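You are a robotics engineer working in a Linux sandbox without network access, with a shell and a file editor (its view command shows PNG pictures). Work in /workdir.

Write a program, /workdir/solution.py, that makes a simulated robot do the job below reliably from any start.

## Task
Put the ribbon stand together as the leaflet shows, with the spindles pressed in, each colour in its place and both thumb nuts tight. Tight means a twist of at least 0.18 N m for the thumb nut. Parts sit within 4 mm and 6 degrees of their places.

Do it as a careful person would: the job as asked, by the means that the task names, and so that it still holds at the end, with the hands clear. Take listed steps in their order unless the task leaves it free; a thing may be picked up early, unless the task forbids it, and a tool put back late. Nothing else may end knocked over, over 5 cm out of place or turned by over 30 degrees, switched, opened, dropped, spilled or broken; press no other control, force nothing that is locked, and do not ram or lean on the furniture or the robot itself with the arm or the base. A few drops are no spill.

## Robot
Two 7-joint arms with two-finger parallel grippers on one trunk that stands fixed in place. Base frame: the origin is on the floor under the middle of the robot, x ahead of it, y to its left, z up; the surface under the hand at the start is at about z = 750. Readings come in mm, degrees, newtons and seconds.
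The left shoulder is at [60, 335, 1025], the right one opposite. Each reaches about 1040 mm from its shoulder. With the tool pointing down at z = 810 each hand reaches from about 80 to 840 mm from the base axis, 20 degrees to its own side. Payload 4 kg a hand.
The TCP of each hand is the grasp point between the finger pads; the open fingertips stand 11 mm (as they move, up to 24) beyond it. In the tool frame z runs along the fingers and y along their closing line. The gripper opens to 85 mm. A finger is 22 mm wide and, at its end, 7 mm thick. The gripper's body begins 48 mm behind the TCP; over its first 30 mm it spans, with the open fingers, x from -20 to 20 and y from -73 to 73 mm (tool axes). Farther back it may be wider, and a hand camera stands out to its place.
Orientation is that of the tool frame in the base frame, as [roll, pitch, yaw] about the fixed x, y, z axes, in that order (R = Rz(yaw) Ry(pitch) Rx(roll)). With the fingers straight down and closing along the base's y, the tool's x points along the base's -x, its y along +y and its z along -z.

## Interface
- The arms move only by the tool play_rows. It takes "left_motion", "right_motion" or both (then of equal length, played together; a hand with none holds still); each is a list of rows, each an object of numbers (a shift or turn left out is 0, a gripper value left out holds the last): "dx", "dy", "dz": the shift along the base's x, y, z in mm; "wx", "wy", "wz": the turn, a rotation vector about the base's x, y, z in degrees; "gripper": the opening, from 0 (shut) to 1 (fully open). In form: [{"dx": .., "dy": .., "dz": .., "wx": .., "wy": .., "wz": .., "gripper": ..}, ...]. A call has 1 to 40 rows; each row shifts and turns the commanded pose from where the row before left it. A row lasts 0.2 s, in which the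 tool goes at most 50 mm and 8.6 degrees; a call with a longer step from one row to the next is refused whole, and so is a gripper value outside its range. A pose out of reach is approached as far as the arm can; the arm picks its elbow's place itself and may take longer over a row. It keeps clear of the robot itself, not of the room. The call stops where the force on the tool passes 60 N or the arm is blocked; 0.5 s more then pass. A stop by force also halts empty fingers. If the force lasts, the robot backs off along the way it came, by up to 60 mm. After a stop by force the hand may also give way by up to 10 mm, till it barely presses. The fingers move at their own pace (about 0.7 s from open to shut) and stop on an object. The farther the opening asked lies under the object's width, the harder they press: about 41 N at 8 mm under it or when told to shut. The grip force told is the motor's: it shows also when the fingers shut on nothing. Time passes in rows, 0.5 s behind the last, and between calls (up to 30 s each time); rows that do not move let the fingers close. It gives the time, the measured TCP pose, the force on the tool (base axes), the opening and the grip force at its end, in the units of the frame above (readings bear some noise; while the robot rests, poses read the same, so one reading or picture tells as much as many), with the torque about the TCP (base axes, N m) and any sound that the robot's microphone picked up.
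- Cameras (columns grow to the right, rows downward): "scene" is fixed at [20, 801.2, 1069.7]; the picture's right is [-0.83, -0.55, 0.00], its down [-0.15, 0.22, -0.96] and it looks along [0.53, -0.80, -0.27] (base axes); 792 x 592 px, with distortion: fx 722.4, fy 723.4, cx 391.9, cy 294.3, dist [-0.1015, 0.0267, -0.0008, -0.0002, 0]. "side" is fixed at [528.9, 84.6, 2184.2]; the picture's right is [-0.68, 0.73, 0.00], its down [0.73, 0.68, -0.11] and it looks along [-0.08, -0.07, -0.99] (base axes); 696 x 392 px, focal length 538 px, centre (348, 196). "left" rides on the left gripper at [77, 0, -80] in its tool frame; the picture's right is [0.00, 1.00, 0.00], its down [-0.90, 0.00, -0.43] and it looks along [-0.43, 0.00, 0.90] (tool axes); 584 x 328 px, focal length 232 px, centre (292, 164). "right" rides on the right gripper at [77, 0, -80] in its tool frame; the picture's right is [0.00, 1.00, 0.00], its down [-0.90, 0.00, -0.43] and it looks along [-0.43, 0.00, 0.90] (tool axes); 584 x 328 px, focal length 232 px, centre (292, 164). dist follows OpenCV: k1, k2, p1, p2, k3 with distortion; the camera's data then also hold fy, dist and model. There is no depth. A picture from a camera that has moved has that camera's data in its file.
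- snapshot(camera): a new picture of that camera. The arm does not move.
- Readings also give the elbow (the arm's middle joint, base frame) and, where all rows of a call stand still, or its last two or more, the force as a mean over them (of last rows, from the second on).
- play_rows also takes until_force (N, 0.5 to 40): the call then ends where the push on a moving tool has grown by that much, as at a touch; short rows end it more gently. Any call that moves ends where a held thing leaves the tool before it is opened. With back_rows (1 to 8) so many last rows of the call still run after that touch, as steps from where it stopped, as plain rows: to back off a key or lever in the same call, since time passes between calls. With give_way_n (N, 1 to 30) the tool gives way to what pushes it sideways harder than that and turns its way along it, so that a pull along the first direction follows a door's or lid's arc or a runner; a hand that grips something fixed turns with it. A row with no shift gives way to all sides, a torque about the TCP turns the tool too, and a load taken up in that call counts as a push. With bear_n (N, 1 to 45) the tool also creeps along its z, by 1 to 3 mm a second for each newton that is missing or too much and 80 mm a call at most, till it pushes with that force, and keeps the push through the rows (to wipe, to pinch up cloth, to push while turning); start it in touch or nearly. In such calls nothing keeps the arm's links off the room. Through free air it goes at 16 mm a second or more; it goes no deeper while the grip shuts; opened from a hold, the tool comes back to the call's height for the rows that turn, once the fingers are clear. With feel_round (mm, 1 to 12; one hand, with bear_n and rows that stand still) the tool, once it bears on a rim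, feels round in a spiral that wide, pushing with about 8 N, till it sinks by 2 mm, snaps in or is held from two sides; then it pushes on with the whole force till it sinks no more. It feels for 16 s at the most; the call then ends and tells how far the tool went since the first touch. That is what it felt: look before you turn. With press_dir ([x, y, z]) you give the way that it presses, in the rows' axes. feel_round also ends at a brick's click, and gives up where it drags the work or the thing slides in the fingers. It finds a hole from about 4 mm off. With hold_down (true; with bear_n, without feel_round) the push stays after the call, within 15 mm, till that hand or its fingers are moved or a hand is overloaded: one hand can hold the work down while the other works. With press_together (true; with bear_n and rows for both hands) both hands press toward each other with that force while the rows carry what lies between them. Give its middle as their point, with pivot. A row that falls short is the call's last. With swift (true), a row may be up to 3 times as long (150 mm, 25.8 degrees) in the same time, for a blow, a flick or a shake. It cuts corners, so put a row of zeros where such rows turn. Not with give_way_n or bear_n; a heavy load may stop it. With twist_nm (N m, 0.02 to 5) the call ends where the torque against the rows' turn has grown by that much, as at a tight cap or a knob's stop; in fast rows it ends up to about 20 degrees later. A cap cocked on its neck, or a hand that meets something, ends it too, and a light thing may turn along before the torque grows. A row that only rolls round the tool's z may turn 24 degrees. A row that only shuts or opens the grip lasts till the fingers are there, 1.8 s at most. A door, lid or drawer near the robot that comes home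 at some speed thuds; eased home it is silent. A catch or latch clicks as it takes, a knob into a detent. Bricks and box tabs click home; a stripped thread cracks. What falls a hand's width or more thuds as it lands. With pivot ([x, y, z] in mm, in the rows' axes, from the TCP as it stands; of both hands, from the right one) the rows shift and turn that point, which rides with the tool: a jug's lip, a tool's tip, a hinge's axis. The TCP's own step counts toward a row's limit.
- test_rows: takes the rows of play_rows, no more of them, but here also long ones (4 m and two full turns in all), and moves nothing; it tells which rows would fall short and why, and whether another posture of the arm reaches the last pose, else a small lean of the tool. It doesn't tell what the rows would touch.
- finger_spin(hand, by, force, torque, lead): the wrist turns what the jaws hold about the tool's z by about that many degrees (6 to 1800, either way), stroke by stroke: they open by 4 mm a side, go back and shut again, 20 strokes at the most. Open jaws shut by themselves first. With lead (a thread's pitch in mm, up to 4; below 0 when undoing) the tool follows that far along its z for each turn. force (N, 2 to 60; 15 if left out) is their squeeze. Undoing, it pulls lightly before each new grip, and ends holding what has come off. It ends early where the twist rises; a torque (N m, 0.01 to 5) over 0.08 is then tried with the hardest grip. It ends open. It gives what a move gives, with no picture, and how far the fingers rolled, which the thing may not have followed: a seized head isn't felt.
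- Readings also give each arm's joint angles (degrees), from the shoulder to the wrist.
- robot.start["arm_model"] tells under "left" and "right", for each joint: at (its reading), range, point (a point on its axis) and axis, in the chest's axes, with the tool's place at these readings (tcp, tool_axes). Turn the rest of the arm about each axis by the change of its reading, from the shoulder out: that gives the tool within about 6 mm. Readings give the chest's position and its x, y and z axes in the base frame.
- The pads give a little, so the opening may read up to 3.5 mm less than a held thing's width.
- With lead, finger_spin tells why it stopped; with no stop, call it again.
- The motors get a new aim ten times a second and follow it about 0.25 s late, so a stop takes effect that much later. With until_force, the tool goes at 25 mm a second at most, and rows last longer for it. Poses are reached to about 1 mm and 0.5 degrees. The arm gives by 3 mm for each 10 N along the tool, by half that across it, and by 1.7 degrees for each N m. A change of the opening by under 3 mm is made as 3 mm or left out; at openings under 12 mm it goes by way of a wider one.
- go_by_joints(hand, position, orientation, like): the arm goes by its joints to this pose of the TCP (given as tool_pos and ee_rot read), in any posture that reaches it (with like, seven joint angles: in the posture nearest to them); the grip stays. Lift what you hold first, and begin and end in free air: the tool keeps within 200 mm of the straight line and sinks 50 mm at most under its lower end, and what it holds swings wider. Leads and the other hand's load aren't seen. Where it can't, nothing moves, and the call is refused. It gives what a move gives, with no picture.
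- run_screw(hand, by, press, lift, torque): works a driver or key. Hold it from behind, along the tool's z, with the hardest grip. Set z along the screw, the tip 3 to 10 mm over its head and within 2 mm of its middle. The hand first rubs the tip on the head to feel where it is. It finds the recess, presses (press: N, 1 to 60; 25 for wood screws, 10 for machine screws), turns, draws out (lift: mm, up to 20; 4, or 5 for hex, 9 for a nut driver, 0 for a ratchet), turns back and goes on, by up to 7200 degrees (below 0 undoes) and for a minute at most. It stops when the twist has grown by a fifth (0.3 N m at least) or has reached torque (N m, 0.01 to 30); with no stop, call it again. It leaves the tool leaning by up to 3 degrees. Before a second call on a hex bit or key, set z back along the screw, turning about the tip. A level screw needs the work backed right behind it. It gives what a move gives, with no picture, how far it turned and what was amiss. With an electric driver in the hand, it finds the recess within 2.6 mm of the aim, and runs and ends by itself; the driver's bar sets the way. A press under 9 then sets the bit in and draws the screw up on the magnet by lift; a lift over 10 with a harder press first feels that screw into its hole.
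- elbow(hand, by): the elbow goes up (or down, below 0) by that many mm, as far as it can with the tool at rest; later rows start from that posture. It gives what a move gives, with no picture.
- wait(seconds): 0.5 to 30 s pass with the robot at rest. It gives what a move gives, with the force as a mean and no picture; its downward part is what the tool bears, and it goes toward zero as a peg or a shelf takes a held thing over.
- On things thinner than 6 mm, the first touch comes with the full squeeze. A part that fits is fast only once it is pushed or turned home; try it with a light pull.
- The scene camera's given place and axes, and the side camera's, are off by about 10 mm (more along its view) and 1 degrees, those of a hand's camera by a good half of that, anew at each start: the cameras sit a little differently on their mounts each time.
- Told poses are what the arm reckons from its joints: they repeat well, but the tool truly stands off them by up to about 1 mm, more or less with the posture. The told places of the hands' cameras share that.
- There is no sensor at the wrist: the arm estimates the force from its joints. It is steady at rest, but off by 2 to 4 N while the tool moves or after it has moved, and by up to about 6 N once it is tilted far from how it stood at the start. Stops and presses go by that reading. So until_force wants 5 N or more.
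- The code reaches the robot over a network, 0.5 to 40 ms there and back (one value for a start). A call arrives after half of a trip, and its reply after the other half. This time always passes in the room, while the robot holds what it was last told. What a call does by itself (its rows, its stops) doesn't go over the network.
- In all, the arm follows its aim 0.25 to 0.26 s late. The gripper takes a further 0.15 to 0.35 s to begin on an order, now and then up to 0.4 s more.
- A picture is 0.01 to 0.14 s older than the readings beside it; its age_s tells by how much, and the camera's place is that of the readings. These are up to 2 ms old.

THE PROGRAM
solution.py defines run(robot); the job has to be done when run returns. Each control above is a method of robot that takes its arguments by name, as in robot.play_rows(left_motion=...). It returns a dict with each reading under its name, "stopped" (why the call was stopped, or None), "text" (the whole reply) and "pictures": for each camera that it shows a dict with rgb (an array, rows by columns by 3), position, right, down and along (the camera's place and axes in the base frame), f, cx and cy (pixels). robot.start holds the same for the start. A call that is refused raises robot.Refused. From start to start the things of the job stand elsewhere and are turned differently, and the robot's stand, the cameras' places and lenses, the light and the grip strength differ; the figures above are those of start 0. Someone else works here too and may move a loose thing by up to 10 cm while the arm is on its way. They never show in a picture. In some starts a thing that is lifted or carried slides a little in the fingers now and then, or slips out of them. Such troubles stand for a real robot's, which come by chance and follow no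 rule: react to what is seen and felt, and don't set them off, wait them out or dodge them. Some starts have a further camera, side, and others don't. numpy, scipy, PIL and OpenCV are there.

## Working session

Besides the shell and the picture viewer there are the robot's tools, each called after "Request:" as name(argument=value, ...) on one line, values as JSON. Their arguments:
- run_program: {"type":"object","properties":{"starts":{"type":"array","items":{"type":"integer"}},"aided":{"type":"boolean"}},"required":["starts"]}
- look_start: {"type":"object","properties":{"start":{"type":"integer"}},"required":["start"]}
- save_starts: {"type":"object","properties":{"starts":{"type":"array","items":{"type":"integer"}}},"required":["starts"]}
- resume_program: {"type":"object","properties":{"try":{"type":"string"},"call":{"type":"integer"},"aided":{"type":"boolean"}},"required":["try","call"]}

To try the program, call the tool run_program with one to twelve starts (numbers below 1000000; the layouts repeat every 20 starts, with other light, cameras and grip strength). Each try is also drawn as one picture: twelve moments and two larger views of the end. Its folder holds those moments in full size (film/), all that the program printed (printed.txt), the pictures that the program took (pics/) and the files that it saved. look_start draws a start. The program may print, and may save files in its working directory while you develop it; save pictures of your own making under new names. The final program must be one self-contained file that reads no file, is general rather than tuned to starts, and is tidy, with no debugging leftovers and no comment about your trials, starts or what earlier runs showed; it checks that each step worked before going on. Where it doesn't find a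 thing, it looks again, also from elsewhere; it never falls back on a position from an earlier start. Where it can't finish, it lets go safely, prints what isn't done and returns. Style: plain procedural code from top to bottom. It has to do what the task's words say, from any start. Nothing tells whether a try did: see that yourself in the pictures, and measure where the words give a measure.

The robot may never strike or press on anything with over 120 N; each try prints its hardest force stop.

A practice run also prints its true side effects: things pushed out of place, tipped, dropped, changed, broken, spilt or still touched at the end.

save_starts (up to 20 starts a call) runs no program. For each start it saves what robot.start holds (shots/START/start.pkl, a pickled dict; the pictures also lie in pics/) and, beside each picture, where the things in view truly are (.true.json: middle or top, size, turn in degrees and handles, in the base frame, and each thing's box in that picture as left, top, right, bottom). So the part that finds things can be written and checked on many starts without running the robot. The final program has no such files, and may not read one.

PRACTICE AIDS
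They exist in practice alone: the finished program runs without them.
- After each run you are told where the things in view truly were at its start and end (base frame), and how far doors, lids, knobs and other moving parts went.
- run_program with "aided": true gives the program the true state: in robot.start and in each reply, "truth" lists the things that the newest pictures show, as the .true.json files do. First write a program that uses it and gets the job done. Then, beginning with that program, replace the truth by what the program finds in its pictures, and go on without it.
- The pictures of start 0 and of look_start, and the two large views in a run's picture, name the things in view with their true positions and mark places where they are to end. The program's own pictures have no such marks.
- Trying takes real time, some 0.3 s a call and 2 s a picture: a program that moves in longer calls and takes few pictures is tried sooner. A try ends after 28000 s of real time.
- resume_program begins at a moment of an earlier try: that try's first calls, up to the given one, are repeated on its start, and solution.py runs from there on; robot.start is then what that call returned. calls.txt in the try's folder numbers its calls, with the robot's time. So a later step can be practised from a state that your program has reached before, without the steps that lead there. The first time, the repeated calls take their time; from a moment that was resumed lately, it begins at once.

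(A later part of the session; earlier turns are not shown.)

Request:
run_program(starts=[143,150,151,152,153,154,155,156,157,158,159,141])

```text
start 143: the program ran to its end; ended at 994 s after 407 calls; force stops 0; side effects: none; picture: runs/024_start143/film.png
truly, at the start (base frame, mm): ribbon stand base middle [565.0, 0.0, 818.0], turned -90.0 degrees; white ribbon spool middle [532.0, 396.0, 775.0], turned 93.0 degrees; red ribbon spool middle [420.0, -397.0, 764.0], turned -93.0 degrees; pink ribbon spool middle [435.0, 401.0, 764.0], turned -90.0 degrees; yellow ribbon spool middle [519.0, -376.0, 768.0], turned 62.0 degrees; green ribbon spool middle [434.0, 225.0, 768.0], turned -90.0 degrees; purple ribbon spool middle [428.0, -221.0, 768.0], turned -93.0 degrees; black ribbon spool middle [434.0, 313.0, 764.0], turned -90.0 degrees; orange ribbon spool middle [508.0, -269.0, 764.0], turned -93.0 degrees; blue ribbon spool middle [424.0, -309.0, 764.0], turned -93.0 degrees; brown ribbon spool middle [516.0, 269.0, 764.0], turned -90.0 degrees; ribbon guide middle [582.0, -316.0, 774.0], turned -93.0 degrees; top bar middle [410.0, 15.0, 756.0], turned -88.0 degrees; spindle middle [585.0, 402.0, 813.0], turned -90.0 degrees; spindle middle [585.0, 347.0, 813.0], turned -90.0 degrees; spindle middle [584.0, 292.0, 813.0], turned -90.0 degrees
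truly, at the end (base frame, mm): ribbon stand base middle [565.0, 0.0, 818.0], turned -90.0 degrees; white ribbon spool middle [583.0, 83.0, 795.0], turned 68.0 degrees; red ribbon spool middle [582.0, 81.0, 827.0], turned -60.0 degrees; pink ribbon spool middle [583.0, 83.0, 848.0], turned -110.0 degrees; yellow ribbon spool middle [582.0, 0.0, 788.0], turned 60.0 degrees; green ribbon spool middle [583.0, 1.0, 816.0], turned -90.0 degrees; purple ribbon spool middle [582.0, 0.0, 844.0], turned -93.0 degrees; black ribbon spool middle [583.0, -82.0, 785.0], turned -109.0 degrees; orange ribbon spool middle [583.0, -82.0, 806.0], turned -85.0 degrees; blue ribbon spool middle [582.0, -83.0, 827.0], turned -79.0 degrees; brown ribbon spool middle [583.0, -82.0, 848.0], turned -97.0 degrees; ribbon guide middle [523.0, -1.0, 791.0], turned -90.0 degrees; top bar middle [583.0, 0.0, 871.0], turned -90.0 degrees; spindle middle [583.0, -82.0, 817.0], turned -96.0 degrees; spindle middle [583.0, 0.0, 817.0], turned -93.0 degrees; spindle middle [583.0, 82.0, 817.0], turned -95.0 degrees
The ribbon stand is put together.
clock 994.5 pictures 89

start 150: the program ran to its end; ended at 1000 s after 407 calls; force stops 0; side effects: none; picture: runs/024_start150/film.png
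truly, at the start (base frame, mm): ribbon stand base middle [615.0, 100.0, 818.0], turned -90.0 degrees; white ribbon spool middle [562.0, 459.0, 775.0], turned -90.0 degrees; red ribbon spool middle [473.0, -309.0, 764.0], turned -92.0 degrees; pink ribbon spool middle [480.0, 503.0, 764.0], turned -90.0 degrees; yellow ribbon spool middle [556.0, -267.0, 768.0], turned -92.0 degrees; green ribbon spool middle [480.0, 327.0, 768.0], turned -90.0 degrees; purple ribbon spool middle [478.0, -133.0, 768.0], turned -92.0 degrees; black ribbon spool middle [480.0, 415.0, 764.0], turned -90.0 degrees; orange ribbon spool middle [559.0, -179.0, 764.0], turned -92.0 degrees; blue ribbon spool middle [476.0, -221.0, 764.0], turned -92.0 degrees; brown ribbon spool middle [562.0, 371.0, 764.0], turned -90.0 degrees; ribbon guide middle [634.0, -226.0, 774.0], turned -92.0 degrees; top bar middle [457.0, 109.0, 756.0], turned -92.0 degrees; spindle middle [630.0, 505.0, 813.0], turned -90.0 degrees; spindle middle [630.0, 450.0, 813.0], turned -90.0 degrees; spindle middle [630.0, 395.0, 813.0], turned -90.0 degrees
truly, at the end (base frame, mm): ribbon stand base middle [615.0, 100.0, 818.0], turned -90.0 degrees; white ribbon spool middle [633.0, 183.0, 795.0], turned -129.0 degrees; red ribbon spool middle [633.0, 183.0, 827.0], turned -85.0 degrees; pink ribbon spool middle [633.0, 182.0, 848.0], turned -87.0 degrees; yellow ribbon spool middle [633.0, 99.0, 788.0], turned -87.0 degrees; green ribbon spool middle [633.0, 101.0, 816.0], turned -96.0 degrees; purple ribbon spool middle [633.0, 100.0, 844.0], turned -90.0 degrees; black ribbon spool middle [633.0, 18.0, 785.0], turned -114.0 degrees; orange ribbon spool middle [632.0, 18.0, 806.0], turned -84.0 degrees; blue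 ribbon spool middle [633.0, 18.0, 827.0], turned -84.0 degrees; brown ribbon spool middle [633.0, 19.0, 848.0], turned -107.0 degrees; ribbon guide middle [573.0, 99.0, 791.0], turned -90.0 degrees; top bar middle [633.0, 101.0, 871.0], turned -90.0 degrees; spindle middle [633.0, 18.0, 817.0], turned -108.0 degrees; spindle middle [633.0, 100.0, 817.0], turned -91.0 degrees; spindle middle [633.0, 182.0, 817.0], turned -95.0 degrees
The ribbon stand is put together.
clock 1000.2 pictures 89

start 151: the program ran to its end; ended at 1121 s after 630 calls; force stops 0; side effects: none; picture: runs/024_start151/film.png
truly, at the start (base frame, mm): ribbon stand base middle [678.0, 13.0, 818.0], turned -177.0 degrees; white ribbon spool middle [562.0, 359.0, 775.0], turned -90.0 degrees; red ribbon spool middle [480.0, -403.0, 764.0], turned -90.0 degrees; pink ribbon spool middle [480.0, 403.0, 764.0], turned -90.0 degrees; yellow ribbon spool middle [562.0, -359.0, 768.0], turned -90.0 degrees; green ribbon spool middle [480.0, 227.0, 768.0], turned -90.0 degrees; purple ribbon spool middle [480.0, -227.0, 768.0], turned -90.0 degrees; black ribbon spool middle [480.0, 315.0, 764.0], turned -90.0 degrees; orange ribbon spool middle [562.0, -271.0, 764.0], turned -90.0 degrees; blue ribbon spool middle [480.0, -315.0, 764.0], turned -90.0 degrees; brown ribbon spool middle [562.0, 271.0, 764.0], turned -90.0 degrees; ribbon guide middle [638.0, -315.0, 774.0], turned -90.0 degrees; top bar middle [461.0, 5.0, 756.0], turned -91.0 degrees; spindle middle [630.0, 405.0, 813.0], turned -90.0 degrees; spindle middle [630.0, 350.0, 813.0], turned -90.0 degrees; spindle middle [630.0, 295.0, 813.0], turned -90.0 degrees
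truly, at the end (base frame, mm): ribbon stand base middle [678.0, 14.0, 818.0], turned -177.0 degrees; white ribbon spool middle [760.0, 1.0, 795.0], turned -101.0 degrees; red ribbon spool middle [760.0, 1.0, 827.0], turned -91.0 degrees; pink ribbon spool middle [760.0, 0.0, 848.0], turned -89.0 degrees; yellow ribbon spool middle [679.0, -4.0, 788.0], turned -88.0 degrees; green ribbon spool middle [679.0, -4.0, 816.0], turned -99.0 degrees; purple ribbon spool middle [678.0, -4.0, 844.0], turned -98.0 degrees; black ribbon spool middle [597.0, -8.0, 785.0], turned -89.0 degrees; orange ribbon spool middle [597.0, -9.0, 806.0], turned -88.0 degrees; blue ribbon spool middle [596.0, -9.0, 827.0], turned -85.0 degrees; brown ribbon spool middle [597.0, -8.0, 848.0], turned -91.0 degrees; ribbon guide middle [675.0, 56.0, 791.0], turned -177.0 degrees; top bar middle [678.0, -4.0, 871.0], turned -177.0 degrees; spindle middle [679.0, -4.0, 817.0], turned -92.0 degrees; spindle middle [761.0, 1.0, 817.0], turned -45.0 degrees; spindle middle [597.0, -8.0, 817.0], turned -94.0 degrees
The ribbon stand is put together.
clock 1121.0 pictures 89

start 152: the program ran to its end; ended at 1097 s after 590 calls; force stops 0; side effects: none; picture: runs/024_start152/film.png
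truly, at the start (base frame, mm): ribbon stand base middle [665.0, 150.0, 818.0], turned -90.0 degrees; white ribbon spool middle [612.0, 509.0, 775.0], turned -90.0 degrees; red ribbon spool middle [525.0, -261.0, 764.0], turned -90.0 degrees; pink ribbon spool middle [530.0, 553.0, 764.0], turned -90.0 degrees; yellow ribbon spool middle [603.0, -251.0, 768.0], turned -11.0 degrees; green ribbon spool middle [530.0, 377.0, 768.0], turned -90.0 degrees; purple ribbon spool middle [525.0, -85.0, 768.0], turned -90.0 degrees; black ribbon spool middle [539.0, 481.0, 764.0], turned -87.0 degrees; orange ribbon spool middle [607.0, -129.0, 764.0], turned -90.0 degrees; blue ribbon spool middle [525.0, -173.0, 764.0], turned -90.0 degrees; brown ribbon spool middle [612.0, 421.0, 764.0], turned -90.0 degrees; ribbon guide middle [683.0, -173.0, 774.0], turned -90.0 degrees; top bar middle [519.0, 137.0, 756.0], turned -91.0 degrees; spindle middle [680.0, 555.0, 813.0], turned -90.0 degrees; spindle middle [680.0, 500.0, 813.0], turned -90.0 degrees; spindle middle [680.0, 445.0, 813.0], turned -90.0 degrees
truly, at the end (base frame, mm): ribbon stand base middle [665.0, 150.0, 818.0], turned -90.0 degrees; white ribbon spool middle [683.0, 233.0, 795.0], turned -124.0 degrees; red ribbon spool middle [683.0, 233.0, 827.0], turned -111.0 degrees; pink ribbon spool middle [683.0, 233.0, 848.0], turned -85.0 degrees; yellow ribbon spool middle [683.0, 151.0, 788.0], turned -14.0 degrees; green ribbon spool middle [683.0, 151.0, 816.0], turned -95.0 degrees; purple ribbon spool middle [683.0, 151.0, 844.0], turned -88.0 degrees; black ribbon spool middle [683.0, 68.0, 785.0], turned -100.0 degrees; orange ribbon spool middle [683.0, 69.0, 806.0], turned -90.0 degrees;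 blue ribbon spool middle [684.0, 68.0, 827.0], turned -90.0 degrees; brown ribbon spool middle [684.0, 68.0, 848.0], turned -106.0 degrees; ribbon guide middle [624.0, 150.0, 791.0], turned -90.0 degrees; top bar middle [684.0, 150.0, 871.0], turned -90.0 degrees; spindle middle [683.0, 68.0, 817.0], turned -109.0 degrees; spindle middle [683.0, 232.0, 817.0], turned -90.0 degrees; spindle middle [683.0, 150.0, 817.0], turned -93.0 degrees
The ribbon stand is put together.
clock 1097.4 pictures 89

start 153: the program ran to its end; ended at 1324 s after 796 calls; force stops 0; side effects: none; picture: runs/024_start153/film.png
truly, at the start (base frame, mm): ribbon stand base middle [685.0, 37.0, 818.0], turned 168.0 degrees; white ribbon spool middle [562.0, 409.0, 775.0], turned -90.0 degrees; red ribbon spool middle [480.0, -353.0, 764.0], turned -90.0 degrees; pink ribbon spool middle [480.0, 453.0, 764.0], turned -90.0 degrees; yellow ribbon spool middle [560.0, -351.0, 768.0], turned 113.0 degrees; green ribbon spool middle [480.0, 277.0, 768.0], turned -90.0 degrees; purple ribbon spool middle [480.0, -177.0, 768.0], turned -90.0 degrees; black ribbon spool middle [480.0, 365.0, 764.0], turned -90.0 degrees; orange ribbon spool middle [562.0, -221.0, 764.0], turned -90.0 degrees; blue ribbon spool middle [480.0, -265.0, 764.0], turned -90.0 degrees; brown ribbon spool middle [562.0, 321.0, 764.0], turned -90.0 degrees; ribbon guide middle [638.0, -265.0, 774.0], turned -90.0 degrees; top bar middle [463.0, 34.0, 756.0], turned -89.0 degrees; spindle middle [630.0, 455.0, 813.0], turned -90.0 degrees; spindle middle [630.0, 400.0, 813.0], turned -90.0 degrees; spindle middle [630.0, 345.0, 813.0], turned -90.0 degrees
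truly, at the end (base frame, mm): ribbon stand base middle [684.0, 34.0, 818.0], turned 167.0 degrees; white ribbon spool middle [760.0, 0.0, 795.0], turned -109.0 degrees; red ribbon spool middle [760.0, -2.0, 827.0], turned -86.0 degrees; pink ribbon spool middle [759.0, -1.0, 848.0], turned -92.0 degrees; yellow ribbon spool middle [680.0, 17.0, 788.0], turned 112.0 degrees; green ribbon spool middle [680.0, 17.0, 816.0], turned -94.0 degrees; purple ribbon spool middle [679.0, 17.0, 844.0], turned -91.0 degrees; black ribbon spool middle [599.0, 35.0, 785.0], turned -92.0 degrees; orange ribbon spool middle [599.0, 35.0, 806.0], turned -92.0 degrees; blue ribbon spool middle [600.0, 34.0, 827.0], turned -89.0 degrees; brown ribbon spool middle [600.0, 34.0, 848.0], turned -94.0 degrees; ribbon guide middle [693.0, 75.0, 791.0], turned 167.0 degrees; top bar middle [680.0, 17.0, 871.0], turned -12.0 degrees; spindle middle [600.0, 35.0, 817.0], turned -91.0 degrees; spindle middle [760.0, -1.0, 817.0], turned -42.0 degrees; spindle middle [680.0, 17.0, 817.0], turned -94.0 degrees
The ribbon stand is put together.
clock 1323.6 pictures 97

start 154: the program ran to its end; ended at 1035 s after 414 calls; force stops 0; side effects: none; picture: runs/024_start154/film.png
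truly, at the start (base frame, mm): ribbon stand base middle [665.0, 50.0, 818.0], turned -90.0 degrees; white ribbon spool middle [625.0, 455.0, 775.0], turned -174.0 degrees; red ribbon spool middle [530.0, -353.0, 764.0], turned -90.0 degrees; pink ribbon spool middle [537.0, 449.0, 764.0], turned -89.0 degrees; yellow ribbon spool middle [635.0, -331.0, 768.0], turned -2.0 degrees; green ribbon spool middle [540.0, 273.0, 768.0], turned -89.0 degrees; purple ribbon spool middle [530.0, -177.0, 768.0], turned -90.0 degrees; black ribbon spool middle [538.0, 361.0, 764.0], turned -89.0 degrees; orange ribbon spool middle [612.0, -221.0, 764.0], turned -90.0 degrees; blue ribbon spool middle [530.0, -265.0, 764.0], turned -90.0 degrees; brown ribbon spool middle [621.0, 318.0, 764.0], turned -89.0 degrees; ribbon guide middle [688.0, -265.0, 774.0], turned -90.0 degrees; top bar middle [511.0, 36.0, 756.0], turned -90.0 degrees; spindle middle [687.0, 453.0, 813.0], turned -89.0 degrees; spindle middle [688.0, 398.0, 813.0], turned -89.0 degrees; spindle middle [689.0, 343.0, 813.0], turned -89.0 degrees
truly, at the end (base frame, mm): ribbon stand base middle [664.0, 49.0, 818.0], turned -90.0 degrees; white ribbon spool middle [683.0, 131.0, 795.0], turned 155.0 degrees; red ribbon spool middle [683.0, 131.0, 827.0], turned -83.0 degrees; pink ribbon spool middle [684.0, 131.0, 848.0], turned -116.0 degrees; yellow ribbon spool middle [682.0, 48.0, 788.0], turned -3.0 degrees; green ribbon spool middle [682.0, 48.0, 816.0], turned -91.0 degrees; purple ribbon spool middle [683.0, 49.0, 844.0], turned -91.0 degrees; black ribbon spool middle [682.0, -33.0, 785.0], turned -107.0 degrees; orange ribbon spool middle [681.0, -33.0, 806.0], turned -68.0 degrees; blue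 ribbon spool middle [681.0, -34.0, 827.0], turned -73.0 degrees; brown ribbon spool middle [681.0, -33.0, 848.0], turned -94.0 degrees; ribbon guide middle [622.0, 49.0, 791.0], turned -91.0 degrees; top bar middle [683.0, 49.0, 871.0], turned -90.0 degrees; spindle middle [681.0, -33.0, 817.0], turned -99.0 degrees; spindle middle [683.0, 131.0, 817.0], turned -89.0 degrees; spindle middle [682.0, 49.0, 817.0], turned -81.0 degrees
The ribbon stand is put together.
clock 1034.8 pictures 89

start 155: the program ran to its end; ended at 999 s after 415 calls; force stops 0; side effects: none; picture: runs/024_start155/film.png
truly, at the start (base frame, mm): ribbon stand base middle [615.0, 0.0, 818.0], turned -90.0 degrees; white ribbon spool middle [566.0, 360.0, 775.0], turned -92.0 degrees; red ribbon spool middle [480.0, -403.0, 764.0], turned -90.0 degrees; pink ribbon spool middle [486.0, 407.0, 764.0], turned -92.0 degrees; yellow ribbon spool middle [573.0, -366.0, 768.0], turned 71.0 degrees; green ribbon spool middle [479.0, 232.0, 768.0], turned -92.0 degrees; purple ribbon spool middle [480.0, -227.0, 768.0], turned -90.0 degrees; black ribbon spool middle [482.0, 319.0, 764.0], turned -92.0 degrees; orange ribbon spool middle [562.0, -271.0, 764.0], turned -90.0 degrees; blue ribbon spool middle [480.0, -315.0, 764.0], turned -90.0 degrees; brown ribbon spool middle [562.0, 272.0, 764.0], turned -92.0 degrees; ribbon guide middle [638.0, -315.0, 774.0], turned -90.0 degrees; top bar middle [457.0, 8.0, 756.0], turned 81.0 degrees; spindle middle [636.0, 403.0, 813.0], turned -92.0 degrees; spindle middle [634.0, 348.0, 813.0], turned -92.0 degrees; spindle middle [631.0, 293.0, 813.0], turned -92.0 degrees
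truly, at the end (base frame, mm): ribbon stand base middle [615.0, 0.0, 818.0], turned -90.0 degrees; white ribbon spool middle [633.0, 83.0, 795.0], turned -111.0 degrees; red ribbon spool middle [633.0, 83.0, 827.0], turned -69.0 degrees; pink ribbon spool middle [633.0, 83.0, 848.0], turned -96.0 degrees; yellow ribbon spool middle [633.0, 0.0, 788.0], turned 70.0 degrees; green ribbon spool middle [633.0, 0.0, 816.0], turned -92.0 degrees; purple ribbon spool middle [633.0, 0.0, 844.0], turned -90.0 degrees; black ribbon spool middle [633.0, -82.0, 785.0], turned -102.0 degrees; orange ribbon spool middle [633.0, -81.0, 806.0], turned -83.0 degrees; blue ribbon spool middle [633.0, -82.0, 827.0], turned -77.0 degrees; brown ribbon spool middle [633.0, -82.0, 848.0], turned -98.0 degrees; ribbon guide middle [573.0, 0.0, 791.0], turned -90.0 degrees; top bar middle [633.0, -1.0, 871.0], turned 90.0 degrees; spindle middle [633.0, -82.0, 817.0], turned -95.0 degrees; spindle middle [633.0, 0.0, 817.0], turned -92.0 degrees; spindle middle [633.0, 82.0, 817.0], turned -96.0 degrees
The ribbon stand is put together.
clock 999.3 pictures 92

start 156: the program ran to its end; ended at 1098 s after 592 calls; force stops 0; side effects: none; picture: runs/024_start156/film.png
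truly, at the start (base frame, mm): ribbon stand base middle [665.0, 100.0, 818.0], turned -90.0 degrees; white ribbon spool middle [612.0, 459.0, 775.0], turned -90.0 degrees; red ribbon spool middle [530.0, -303.0, 764.0], turned -90.0 degrees; pink ribbon spool middle [530.0, 503.0, 764.0], turned -90.0 degrees; yellow ribbon spool middle [620.0, -305.0, 768.0], turned -165.0 degrees; green ribbon spool middle [530.0, 327.0, 768.0], turned -90.0 degrees; purple ribbon spool middle [530.0, -127.0, 768.0], turned -90.0 degrees; black ribbon spool middle [530.0, 415.0, 764.0], turned -90.0 degrees; orange ribbon spool middle [612.0, -171.0, 764.0], turned -90.0 degrees; blue ribbon spool middle [530.0, -215.0, 764.0], turned -90.0 degrees; brown ribbon spool middle [612.0, 371.0, 764.0], turned -90.0 degrees; ribbon guide middle [688.0, -215.0, 774.0], turned -90.0 degrees; top bar middle [515.0, 101.0, 756.0], turned -90.0 degrees; spindle middle [680.0, 505.0, 813.0], turned -90.0 degrees; spindle middle [680.0, 450.0, 813.0], turned -90.0 degrees; spindle middle [680.0, 395.0, 813.0], turned -90.0 degrees
truly, at the end (base frame, mm): ribbon stand base middle [665.0, 100.0, 818.0], turned -90.0 degrees; white ribbon spool middle [684.0, 182.0, 795.0], turned -126.0 degrees; red ribbon spool middle [684.0, 183.0, 827.0], turned -2.0 degrees; pink ribbon spool middle [684.0, 182.0, 848.0], turned -91.0 degrees; yellow ribbon spool middle [684.0, 99.0, 788.0], turned -140.0 degrees; green ribbon spool middle [683.0, 100.0, 816.0], turned -94.0 degrees; purple ribbon spool middle [684.0, 99.0, 844.0], turned -90.0 degrees; black ribbon spool middle [683.0, 18.0, 785.0], turned -113.0 degrees; orange ribbon spool middle [683.0, 17.0, 806.0], turned -75.0 degrees; blue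 ribbon spool middle [684.0, 18.0, 827.0], turned -91.0 degrees; brown ribbon spool middle [684.0, 17.0, 848.0], turned -105.0 degrees; ribbon guide middle [623.0, 99.0, 791.0], turned -90.0 degrees; top bar middle [684.0, 99.0, 871.0], turned -90.0 degrees; spindle middle [683.0, 18.0, 817.0], turned -101.0 degrees; spindle middle [683.0, 100.0, 817.0], turned -97.0 degrees; spindle middle [683.0, 182.0, 817.0], turned -93.0 degrees
The ribbon stand is put together.
clock 1097.5 pictures 89

start 157: the program ran to its end; ended at 1043 s after 435 calls; force stops 0; side effects: none; picture: runs/024_start157/film.png
truly, at the start (base frame, mm): ribbon stand base middle [565.0, 100.0, 818.0], turned -90.0 degrees; white ribbon spool middle [512.0, 459.0, 775.0], turned -90.0 degrees; red ribbon spool middle [430.0, -303.0, 764.0], turned -90.0 degrees; pink ribbon spool middle [430.0, 503.0, 764.0], turned -90.0 degrees; yellow ribbon spool middle [509.0, -285.0, 768.0], turned -173.0 degrees; green ribbon spool middle [430.0, 327.0, 768.0], turned -90.0 degrees; purple ribbon spool middle [430.0, -127.0, 768.0], turned -90.0 degrees; black ribbon spool middle [430.0, 415.0, 764.0], turned -90.0 degrees; orange ribbon spool middle [512.0, -171.0, 764.0], turned -90.0 degrees; blue ribbon spool middle [430.0, -215.0, 764.0], turned -90.0 degrees; brown ribbon spool middle [512.0, 371.0, 764.0], turned -90.0 degrees; ribbon guide middle [588.0, -215.0, 774.0], turned -90.0 degrees; top bar middle [430.0, 82.0, 756.0], turned -89.0 degrees; spindle middle [580.0, 505.0, 813.0], turned -90.0 degrees; spindle middle [580.0, 450.0, 813.0], turned -90.0 degrees; spindle middle [580.0, 395.0, 813.0], turned -90.0 degrees
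truly, at the end (base frame, mm): ribbon stand base middle [565.0, 100.0, 818.0], turned -90.0 degrees; white ribbon spool middle [583.0, 181.0, 795.0], turned -90.0 degrees; red ribbon spool middle [583.0, 181.0, 827.0], turned -90.0 degrees; pink ribbon spool middle [582.0, 182.0, 848.0], turned -120.0 degrees; yellow ribbon spool middle [582.0, 100.0, 788.0], turned -171.0 degrees; green ribbon spool middle [582.0, 100.0, 816.0], turned -97.0 degrees; purple ribbon spool middle [582.0, 99.0, 844.0], turned -87.0 degrees; black ribbon spool middle [583.0, 18.0, 785.0], turned -118.0 degrees; orange ribbon spool middle [584.0, 18.0, 806.0], turned -86.0 degrees; blue ribbon spool middle [583.0, 17.0, 827.0], turned -81.0 degrees; brown ribbon spool middle [583.0, 18.0, 848.0], turned -110.0 degrees; ribbon guide middle [523.0, 99.0, 791.0], turned -90.0 degrees; top bar middle [583.0, 100.0, 871.0], turned -90.0 degrees; spindle middle [583.0, 18.0, 817.0], turned -115.0 degrees; spindle middle [583.0, 100.0, 817.0], turned -87.0 degrees; spindle middle [583.0, 182.0, 817.0], turned -89.0 degrees
The ribbon stand is put together.
clock 1042.8 pictures 98

start 158: the program ran to its end; ended at 1006 s after 408 calls; force stops 0; side effects: none; picture: runs/024_start158/film.png
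truly, at the start (base frame, mm): ribbon stand base middle [565.0, 0.0, 818.0], turned -90.0 degrees; white ribbon spool middle [513.0, 380.0, 775.0], turned 41.0 degrees; red ribbon spool middle [430.0, -403.0, 764.0], turned -90.0 degrees; pink ribbon spool middle [430.0, 403.0, 764.0], turned -90.0 degrees; yellow ribbon spool middle [518.0, -387.0, 768.0], turned 173.0 degrees; green ribbon spool middle [430.0, 227.0, 768.0], turned -90.0 degrees; purple ribbon spool middle [430.0, -227.0, 768.0], turned -90.0 degrees; black ribbon spool middle [430.0, 315.0, 764.0], turned -90.0 degrees; orange ribbon spool middle [512.0, -271.0, 764.0], turned -90.0 degrees; blue ribbon spool middle [430.0, -315.0, 764.0], turned -90.0 degrees; brown ribbon spool middle [512.0, 271.0, 764.0], turned -90.0 degrees; ribbon guide middle [588.0, -315.0, 774.0], turned -90.0 degrees; top bar middle [431.0, -18.0, 756.0], turned -93.0 degrees; spindle middle [580.0, 405.0, 813.0], turned -90.0 degrees; spindle middle [580.0, 350.0, 813.0], turned -90.0 degrees; spindle middle [580.0, 295.0, 813.0], turned -90.0 degrees
truly, at the end (base frame, mm): ribbon stand base middle [565.0, 0.0, 818.0], turned -90.0 degrees; white ribbon spool middle [584.0, 81.0, 795.0], turned 18.0 degrees; red ribbon spool middle [583.0, 81.0, 827.0], turned -53.0 degrees; pink ribbon spool middle [584.0, 81.0, 848.0], turned -111.0 degrees; yellow ribbon spool middle [583.0, -1.0, 788.0], turned 175.0 degrees; green ribbon spool middle [584.0, 0.0, 816.0], turned -91.0 degrees; purple ribbon spool middle [583.0, 0.0, 844.0], turned -89.0 degrees; black ribbon spool middle [584.0, -83.0, 785.0], turned -108.0 degrees; orange ribbon spool middle [583.0, -83.0, 806.0], turned -82.0 degrees; blue ribbon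 spool middle [583.0, -83.0, 827.0], turned -76.0 degrees; brown ribbon spool middle [584.0, -83.0, 848.0], turned -96.0 degrees; ribbon guide middle [523.0, 0.0, 791.0], turned -90.0 degrees; top bar middle [583.0, -1.0, 871.0], turned -90.0 degrees; spindle middle [583.0, -82.0, 817.0], turned -87.0 degrees; spindle middle [583.0, 0.0, 817.0], turned -92.0 degrees; spindle middle [583.0, 82.0, 817.0], turned -95.0 degrees
The ribbon stand is put together.
clock 1005.6 pictures 89

start 159: the program ran to its end; ended at 999 s after 423 calls; force stops 0; side effects: none; picture: runs/024_start159/film.png
truly, at the start (base frame, mm): ribbon stand base middle [615.0, 150.0, 818.0], turned -90.0 degrees; white ribbon spool middle [575.0, 564.0, 775.0], turned -84.0 degrees; red ribbon spool middle [480.0, -253.0, 764.0], turned -90.0 degrees; pink ribbon spool middle [480.0, 553.0, 764.0], turned -90.0 degrees; yellow ribbon spool middle [572.0, -242.0, 768.0], turned 141.0 degrees; green ribbon spool middle [480.0, 377.0, 768.0], turned -90.0 degrees; purple ribbon spool middle [480.0, -77.0, 768.0], turned -90.0 degrees; black ribbon spool middle [480.0, 465.0, 764.0], turned -90.0 degrees; orange ribbon spool middle [562.0, -121.0, 764.0], turned -90.0 degrees; blue ribbon spool middle [480.0, -165.0, 764.0], turned -90.0 degrees; brown ribbon spool middle [562.0, 421.0, 764.0], turned -90.0 degrees; ribbon guide middle [638.0, -165.0, 774.0], turned -90.0 degrees; top bar middle [471.0, 147.0, 756.0], turned -86.0 degrees; spindle middle [630.0, 555.0, 813.0], turned -90.0 degrees; spindle middle [630.0, 500.0, 813.0], turned -90.0 degrees; spindle middle [630.0, 445.0, 813.0], turned -90.0 degrees
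truly, at the end (base frame, mm): ribbon stand base middle [615.0, 150.0, 818.0], turned -90.0 degrees; white ribbon spool middle [633.0, 231.0, 795.0], turned -80.0 degrees; red ribbon spool middle [633.0, 232.0, 827.0], turned -94.0 degrees; pink ribbon spool middle [633.0, 232.0, 848.0], turned -88.0 degrees; yellow ribbon spool middle [633.0, 149.0, 788.0], turned 140.0 degrees; green ribbon spool middle [633.0, 150.0, 816.0], turned -98.0 degrees; purple ribbon spool middle [633.0, 150.0, 844.0], turned -88.0 degrees; black ribbon spool middle [633.0, 68.0, 785.0], turned -109.0 degrees; orange ribbon spool middle [632.0, 69.0, 806.0], turned -90.0 degrees; blue ribbon spool middle [633.0, 68.0, 827.0], turned -89.0 degrees; brown ribbon spool middle [632.0, 69.0, 848.0], turned -109.0 degrees; ribbon guide middle [573.0, 149.0, 791.0], turned -90.0 degrees; top bar middle [633.0, 151.0, 871.0], turned -90.0 degrees; spindle middle [633.0, 68.0, 817.0], turned -112.0 degrees; spindle middle [633.0, 232.0, 817.0], turned -84.0 degrees; spindle middle [633.0, 150.0, 817.0], turned -95.0 degrees
The ribbon stand is put together.
clock 998.6 pictures 95

start 141: the program ran to its end; ended at 989 s after 412 calls; force stops 0; side effects: none; picture: runs/024_start141/film.png
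truly, at the start (base frame, mm): ribbon stand base middle [562.0, 48.0, 818.0], turned -164.0 degrees; white ribbon spool middle [462.0, 409.0, 775.0], turned -90.0 degrees; red ribbon spool middle [375.0, -345.0, 764.0], turned -90.0 degrees; pink ribbon spool middle [380.0, 453.0, 764.0], turned -90.0 degrees; yellow ribbon spool middle [457.0, -300.0, 768.0], turned -90.0 degrees; green ribbon spool middle [380.0, 277.0, 768.0], turned -90.0 degrees; purple ribbon spool middle [374.0, -169.0, 768.0], turned -90.0 degrees; black ribbon spool middle [380.0, 365.0, 764.0], turned -90.0 degrees; orange ribbon spool middle [456.0, -212.0, 764.0], turned -90.0 degrees; blue ribbon spool middle [375.0, -257.0, 764.0], turned -90.0 degrees; brown ribbon spool middle [462.0, 321.0, 764.0], turned -90.0 degrees; ribbon guide middle [533.0, -256.0, 774.0], turned -90.0 degrees; top bar middle [375.0, 50.0, 756.0], turned -90.0 degrees; spindle middle [530.0, 455.0, 813.0], turned -90.0 degrees; spindle middle [530.0, 400.0, 813.0], turned -90.0 degrees; spindle middle [530.0, 345.0, 813.0], turned -90.0 degrees
truly, at the end (base frame, mm): ribbon stand base middle [562.0, 48.0, 818.0], turned -164.0 degrees; white ribbon spool middle [646.0, 54.0, 795.0], turned -92.0 degrees; red ribbon spool middle [645.0, 53.0, 827.0], turned -86.0 degrees; pink ribbon spool middle [646.0, 54.0, 848.0], turned -96.0 degrees; yellow ribbon spool middle [567.0, 30.0, 788.0], turned -88.0 degrees; green ribbon spool middle [566.0, 31.0, 816.0], turned -95.0 degrees; purple ribbon spool middle [566.0, 30.0, 844.0], turned -90.0 degrees; black ribbon spool middle [488.0, 7.0, 785.0], turned -85.0 degrees; orange ribbon spool middle [488.0, 7.0, 806.0], turned -91.0 degrees; blue ribbon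 spool middle [488.0, 7.0, 827.0], turned -89.0 degrees; brown ribbon spool middle [488.0, 7.0, 848.0], turned -93.0 degrees; ribbon guide middle [550.0, 87.0, 791.0], turned -164.0 degrees; top bar middle [567.0, 30.0, 871.0], turned 16.0 degrees; spindle middle [488.0, 7.0, 817.0], turned -94.0 degrees; spindle middle [646.0, 54.0, 817.0], turned -91.0 degrees; spindle middle [567.0, 30.0, 817.0], turned -91.0 degrees
The ribbon stand is put together.
clock 989.0 pictures 89
```

```bash
cd /workdir; for r in 143 150 151 152 153 154 155 156 157 158 159 141; do echo "== $r"; grep -E "FAST| spin |SEARCH|TAKE .* (loose|lost)|PLACE .* (held|lost|loose)|SEATED .* False|thud|crack|bear.*feel" runs/024_start$r/log.txt | sed -E 's/ +/ /g; s/\[[^]]*\]//g' | cut -c1-170; grep TWISTS runs/024_start$r/log.txt | awk '{printf "%s ", $(NF-1)} END{print ""}'; done
```

```text
== 143
 763.1 spin True  fingers rolled: 541.0 strokes: 6 stopped: the twist at the wrist rose to the torque asked for
 765.4 FAST nut 1 True
 989.5 spin True  fingers rolled: 553.0 strokes: 6 stopped: the twist at the wrist rose to the torque asked for
 991.8 FAST nut 2 True

== 150
 766.2 spin True  fingers rolled: 553.0 strokes: 6 stopped: the twist at the wrist rose to the torque asked for
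 768.5 FAST nut 1 True
 994.4 spin True  fingers rolled: 579.0 strokes: 6 stopped: the twist at the wrist rose to the torque asked for
 996.7 FAST nut 2 True

== 151
 888.6 FAST nut 1 True
 1115.4 spin True  fingers rolled: 553.0 strokes: 6 stopped: the twist at the wrist rose to the torque asked for
 1117.7 FAST nut 2 True
-0.253 -0.204 -0.219 -0.145 -0.194 -0.133 0.017 0.016 0.007 -0.031 
== 152
 521.3 bear r 9 {'feel_round': 3} None  the right tool went since the first touch: 
 784.8 spin True  fingers rolled: 579.0 strokes: 6 stopped: the twist at the wrist rose to the torque asked for
 787.2 FAST nut 1 True
 1092.6 FAST nut 2 True
0.11 0.162 0.225 0.387 0.483 0.452 
== 153
 52.4 SEARCH bar
 1091.4 FAST nut 1 True
 1317.5 spin True  fingers rolled: 553.0 strokes: 6 stopped: the twist at the wrist rose to the torque asked for
 1319.9 FAST nut 2 True
-0.172 -0.157 -0.139 -0.141 -0.158 -0.174 -0.011 -0.011 -0.064 -0.03 -0.028 0.014 -0.071 -0.029 -0.05 -0.048 -0.058 0.022 0.027 0.089 
== 154
 596.4 bear l 9 {'feel_round': 3} None  the left tool went since the first touch:  stopped in row 10 (left hand): it sank and bears again, or is held from two sides; the 
 794.4 spin True  fingers rolled: 553.0 strokes: 6 stopped: the twist at the wrist rose to the torque asked for
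 796.8 FAST nut 1 True
 825.2 bear l 9 {'feel_round': 3} None  the left tool went since the first touch:  stopped in row 10 (left hand): it sank and bears again, or is held from two sides; the 
 1029.1 spin True  fingers rolled: 579.0 strokes: 6 stopped: the twist at the wrist rose to the torque asked for
 1031.5 FAST nut 2 True

== 155
 368.2 TAKE pink loose
 372.2 TAKE pink loose
 767.0 spin True  fingers rolled: 553.0 strokes: 6 stopped: the twist at the wrist rose to the torque asked for
 769.3 FAST nut 1 True
 994.0 spin True  fingers rolled: 553.0 strokes: 6 stopped: the twist at the wrist rose to the torque asked for
 996.4 FAST nut 2 True

== 156
 111.1 bear l 20 {'feel_round': 4} None  the left tool went since the first touch: 
 783.4 spin True  fingers rolled: 553.0 strokes: 6 stopped: the twist at the wrist rose to the torque asked for
 785.8 FAST nut 1 True
 1094.0 FAST nut 2 True
0.101 0.169 0.145 0.341 0.428 0.433 
== 157
 190.1 PLACE white lost True
 190.1 SEARCH white
 457.2 TAKE blue loose
 461.1 TAKE blue loose
 809.3 spin True  fingers rolled: 553.0 strokes: 6 stopped: the twist at the wrist rose to the torque asked for
 811.7 FAST nut 1 True
 1037.2 spin True  fingers rolled: 553.0 strokes: 6 stopped: the twist at the wrist rose to the torque asked for
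 1039.6 FAST nut 2 True

== 158
 766.1 spin True  fingers rolled: 541.0 strokes: 6 stopped: the twist at the wrist rose to the torque asked for
 768.5 FAST nut 1 True
 797.3 bear l 9 {'feel_round': 3} None  the left tool went since the first touch:  stopped in row 10 (left hand): it sank and bears again, or is held from two sides; the 
 1000.6 spin True  fingers rolled: 553.0 strokes: 6 stopped: the twist at the wrist rose to the torque asked for
 1002.9 FAST nut 2 True

== 159
 470.7 TAKE guide lost
 470.7 SEARCH guide
 771.7 spin True  fingers rolled: 553.0 strokes: 6 stopped: the twist at the wrist rose to the torque asked for
 774.0 FAST nut 1 True
 992.9 spin True  fingers rolled: 553.0 strokes: 6 stopped: the twist at the wrist rose to the torque asked for
 995.3 FAST nut 2 True

== 141
 765.4 spin True  fingers rolled: 553.0 strokes: 6 stopped: the twist at the wrist rose to the torque asked for
 767.7 FAST nut 1 True
 983.6 spin True  fingers rolled: 502.0 strokes: 5 stopped: the twist at the wrist rose to the torque asked for
 985.9 FAST nut 2 True
```

```bash
cd /workdir && for r in 153 151 152 156; do echo == $r; grep TWISTS runs/024_start$r/log.txt | sed -E 's/ +/ /g' | cut -c1-200; done; n=$(grep -n TWISTS runs/024_start153/log.txt | sed -n 8p | cut -d: -f1); sed -n "$((n-14)),$((n+4))p" runs/024_start153/log.txt | sed -E 's/ +/ /g' | cut -c1-200
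```

```text
== 153
 633.0 TWISTS [-16 -43 -35 -29 -2 -29 -11 -5 -14 -14 -13 3] -0.172 42.0
 810.6 TWISTS [-26 -17 -16 -36 -6 -2 -19 -4 -19 -20 -6 -17] -0.157 25.2
 825.8 TWISTS [-19 -8 -12 -22 -37 -20 -1 -2 -10 -12 -20 -4] -0.139 25.2
 843.6 TWISTS [-12 -11 -24 -7 -1 -26 -29 -27 -6 -8 -5 -13] -0.141 25.2
 859.1 TWISTS [-20 -21 -26 -27 -33 -10 -13 -8 -4 -7 -11 -8] -0.158 25.2
 875.0 TWISTS [-27 -14 -14 -16 -20 -29 -16 -11 -20 -14 -13 -16] -0.174 25.2
 892.5 TWISTS [ -8 22 -13 -3 -23 -16 21 -5 -4 0 18 -4] -0.011 26.0
 907.5 TWISTS [-30 -35 7 -1 -9 -4 31 6 4 3 20 -4] -0.011 26.0
 922.0 TWISTS [ -8 -25 8 3 -9 -10 -7 -10 -17 -25 4 20] -0.064 25.6
 936.5 TWISTS [ 3 -23 -5 5 6 -32 10 2 -22 -4 15 10] -0.03 25.6
 950.7 TWISTS [-10 -17 -4 -5 9 -20 16 -7 -10 -13 13 16] -0.028 25.6
 964.9 TWISTS [ 0 -16 9 14 -11 -20 -5 15 3 -1 8 21] 0.014 25.6
 979.3 TWISTS [-18 -24 -12 14 -9 -27 -30 0 5 3 2 10] -0.071 25.6
 994.5 TWISTS [-15 -28 -12 -5 2 -9 5 1 12 -13 8 19] -0.029 25.6
 1009.8 TWISTS [-15 -12 -42 19 -9 -2 -10 -4 8 -7 11 2] -0.05 25.6
 1024.1 TWISTS [-12 -15 -29 5 -3 -24 -9 24 14 10 -22 3] -0.048 25.6
 1038.4 TWISTS [ 3 -22 -38 -6 4 -6 -14 0 4 1 -19 23] -0.058 25.2
 1054.1 TWISTS [ 0 3 -17 -10 2 0 -10 27 -4 4 12 18] 0.022 25.2
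 1070.5 TWISTS [ 2 -1 -25 12 12 -3 -7 16 10 -5 3 19] 0.027 25.2
 1086.8 TWISTS [ 5 -3 -15 11 11 3 -9 33 18 28 8 16] 0.089 25.2
== 151
 589.3 TWISTS [-15 -30 -35 -38 -28 -29 -12 -24 -27 -43 -20 -2] -0.253 42.0
 767.0 TWISTS [-22 -2 -27 -13 -16 -38 -18 -32 -30 -5 -34 -7] -0.204 25.2
 782.4 TWISTS [-34 -24 -12 -9 -40 -10 -26 -19 -44 0 -36 -9] -0.219 25.2
 796.7 TWISTS [-10 -32 -21 -29 -5 -5 5 -26 2 -19 -13 -21] -0.145 25.2
 811.1 TWISTS [-18 9 -47 -18 -24 -20 -26 -25 -8 -6 -25 -26] -0.194 25.2
 825.4 TWISTS [ -8 12 -29 -14 -8 -33 -16 -30 -22 10 -32 12] -0.133 25.2
 841.4 TWISTS [-23 4 36 20 -18 -1 20 -2 -17 1 17 -15] 0.017 26.0
 855.6 TWISTS [-10 3 8 20 -2 -14 23 4 -7 -16 10 -1] 0.016 26.0
 869.8 TWISTS [ -1 1 40 3 -10 -26 31 2 -30 -6 10 -5] 0.007 26.0
 885.3 TWISTS [ -3 -11 4 18 -13 -20 5 -9 1 -25 1 15] -0.031 25.6
== 152
 834.4 TWISTS [ 9 1 16 20 2 18 4 16 30 47 20 14 9 16 -7 14 4 0 -8 -7] 0.11 41.5
 995.7 TWISTS [18 24 29 14 24 23 5 20 25 -1 3 14 38 7 9 8 11 8 23 20] 0.162 25.2
 1017.5 TWISTS [20 20 19 22 16 21 38 38 41 29 25 17 15 32 20 30 12 4 15 17] 0.225 25.2
 1041.8 TWISTS [26 26 33 29 7 24 17 41 11 40 61 70 71 40 37 36 74 58 45 28] 0.387 25.2
 1064.6 TWISTS [62 65 47 22 77 64 30 43 47 31 45 39 76 90 29 31 60 47 25 36] 0.483 25.5
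 1088.4 TWISTS [51 67 34 38 54 60 49 32 30 72 49 36 14 78 70 38 28 48 34 23] 0.452 26.1
== 156
 837.7 TWISTS [ 6 12 5 5 1 18 6 14 20 15 12 5 12 12 14 6 9 7 15 7] 0.101 42.0
 999.6 TWISTS [ 0 16 3 28 16 16 17 10 16 18 23 17 26 12 16 20 20 18 16 29] 0.169 25.3
 1021.3 TWISTS [10 3 4 18 4 21 8 28 17 3 12 14 8 24 2 21 20 22 30 22] 0.145 25.3
 1044.6 TWISTS [ 6 11 10 17 4 1 36 27 19 29 54 68 78 58 26 49 64 59 38 27] 0.341 25.3
 1067.3 TWISTS [46 45 21 18 40 48 35 13 57 60 46 33 55 63 50 22 63 67 43 30] 0.428 25.5
 1090.6 TWISTS [44 31 41 34 49 67 50 24 40 58 35 36 62 54 60 32 25 55 47 23] 0.433 25.5
 897.5 move r [807.5 -21.8 905.3 68.5 34. 0. ] err [ 0.5 -0.2 -0. 0.1 0. 0.2] F [0.0, 0.8, -0.9] o 36.0 el [ 9 68 -16 27 -14 66 60] 
 898.6 fingers r 0 -> 26.0 Tz 0.0 
 899.3 move r [806.3 -21.3 905.3 61. 34. 0. ] err [-0. 0.7 0.1 0.2 0.1 0.1] F [-0.3, 4.0, 0.0] o 26.0 el [ 9 63 -14 38 -14 57 54] 
 900.1 move r [805.2 -20.6 905.3 53.5 34. 0. ] err [-0.4 0.2 -0.1 -0.2 -0.2 0. ] F [-1.6, 2.8, -1.0] o 25.2 el [ 11 60 -11 45 -14 49 46] 
 900.8 move r [804.2 -19.7 905.3 46. 34. 0. ] err [-0.7 -0.3 -0.4 0.4 -0.2 -0.1] F [-2.7, 1.3, 0.6] o 25.2 el [ 14 57 -8 50 -14 44 38] 
 901.5 move r [803.4 -18.8 905.3 38.5 34. 0. ] err [-0.2 0.1 -0.1 0.3 0.1 -0.1] F [-0.4, 2.1, -0.2] o 26.0 el [ 17 55 -3 55 -14 39 29] 
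 902.3 move r [802.6 -17.7 905.3 31. 34. 0. ] err [-0.2 -0.4 -0.5 0. 0.2 0. ] F [0.0, 2.6, 0.2] o 26.0 el [ 22 54 3 57 -14 36 19] 
 903.0 move r [802. -16.5 905.3 23.5 34. 0. ] err [-0.3 -0.4 -0.2 0.1 -0.2 0.2] F [0.1, 0.9, 0.5] o 25.6 el [ 26 54 9 57 -13 36 9] 
 903.8 move r [801.6 -15.3 905.3 16. 34. 0. ] err [-0.8 -0.4 -0.2 0.4 -0.2 -0.3] F [-2.3, 0.2, 0.3] o 25.2 el [ 31 54 16 57 -12 37 -2] 
 904.5 move r [801.3 -14. 905.3 8.5 34. 0. ] err [-0.2 -0.3 -0.2 0.3 0.2 0.1] F [-0.7, 1.1, 0.1] o 26.0 el [ 36 55 22 56 -11 38 -12] 
 905.3 move r [801.2 -12.8 905.3 1. 34. 0. ] err [-0.3 -0.4 -0.1 0. -0.1 0.2] F [-0.2, 0.4, 0.4] o 26.0 el [ 39 58 27 52 -11 42 -23] 
 906.1 move r [801.3 -11.5 905.3 -6.5 34. 0. ] err [-0.5 -0.3 -0.2 0. 0. 0. ] F [0.6, -0.6, -0.1] o 25.6 el [ 42 60 32 48 -10 48 -33] 
 906.8 move r [801.5 -10.2 905.3 -14. 34. 0. ] err [ 0.4 -0.7 -0.1 0.6 -0.3 -0.2] F [0.0, 0.5, 0.0] o 25.2 el [ 42 64 36 41 -10 55 -41] 
 907.5 move r [801.9 -8.9 905.3 -21.5 34. 0. ] err [-0.3 -0.6 -0.3 0.3 -0.2 -0.1] F [-0.7, -0.6, 0.5] o 26.0 el [ 42 68 39 31 -10 64 -51] 
 907.5 TWISTS [-30 -35 7 -1 -9 -4 31 6 4 3 20 -4] -0.011 26.0
 908.7 fingers r 36 -> 36.0 Tz -0.24 
 911.8 move r [807.5 -21.8 905.3 68.5 34. 0. ] err [-0.1 -0.4 0.3 -0. 0.1 0.1] F [-0.8, 1.9, -0.6] o 36.0 el [ 9 68 -16 28 -14 66 60] 
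 912.9 fingers r 0 -> 26.0 Tz -0.13 
 913.6 move r [806.3 -21.3 905.3 61. 34. 0. ] err [0.2 1. 0.3 0.1 0.3 0. ] F [0.0, 3.1, -0.3] o 26.0 el [ 9 63 -14 39 -14 56 54] 
```

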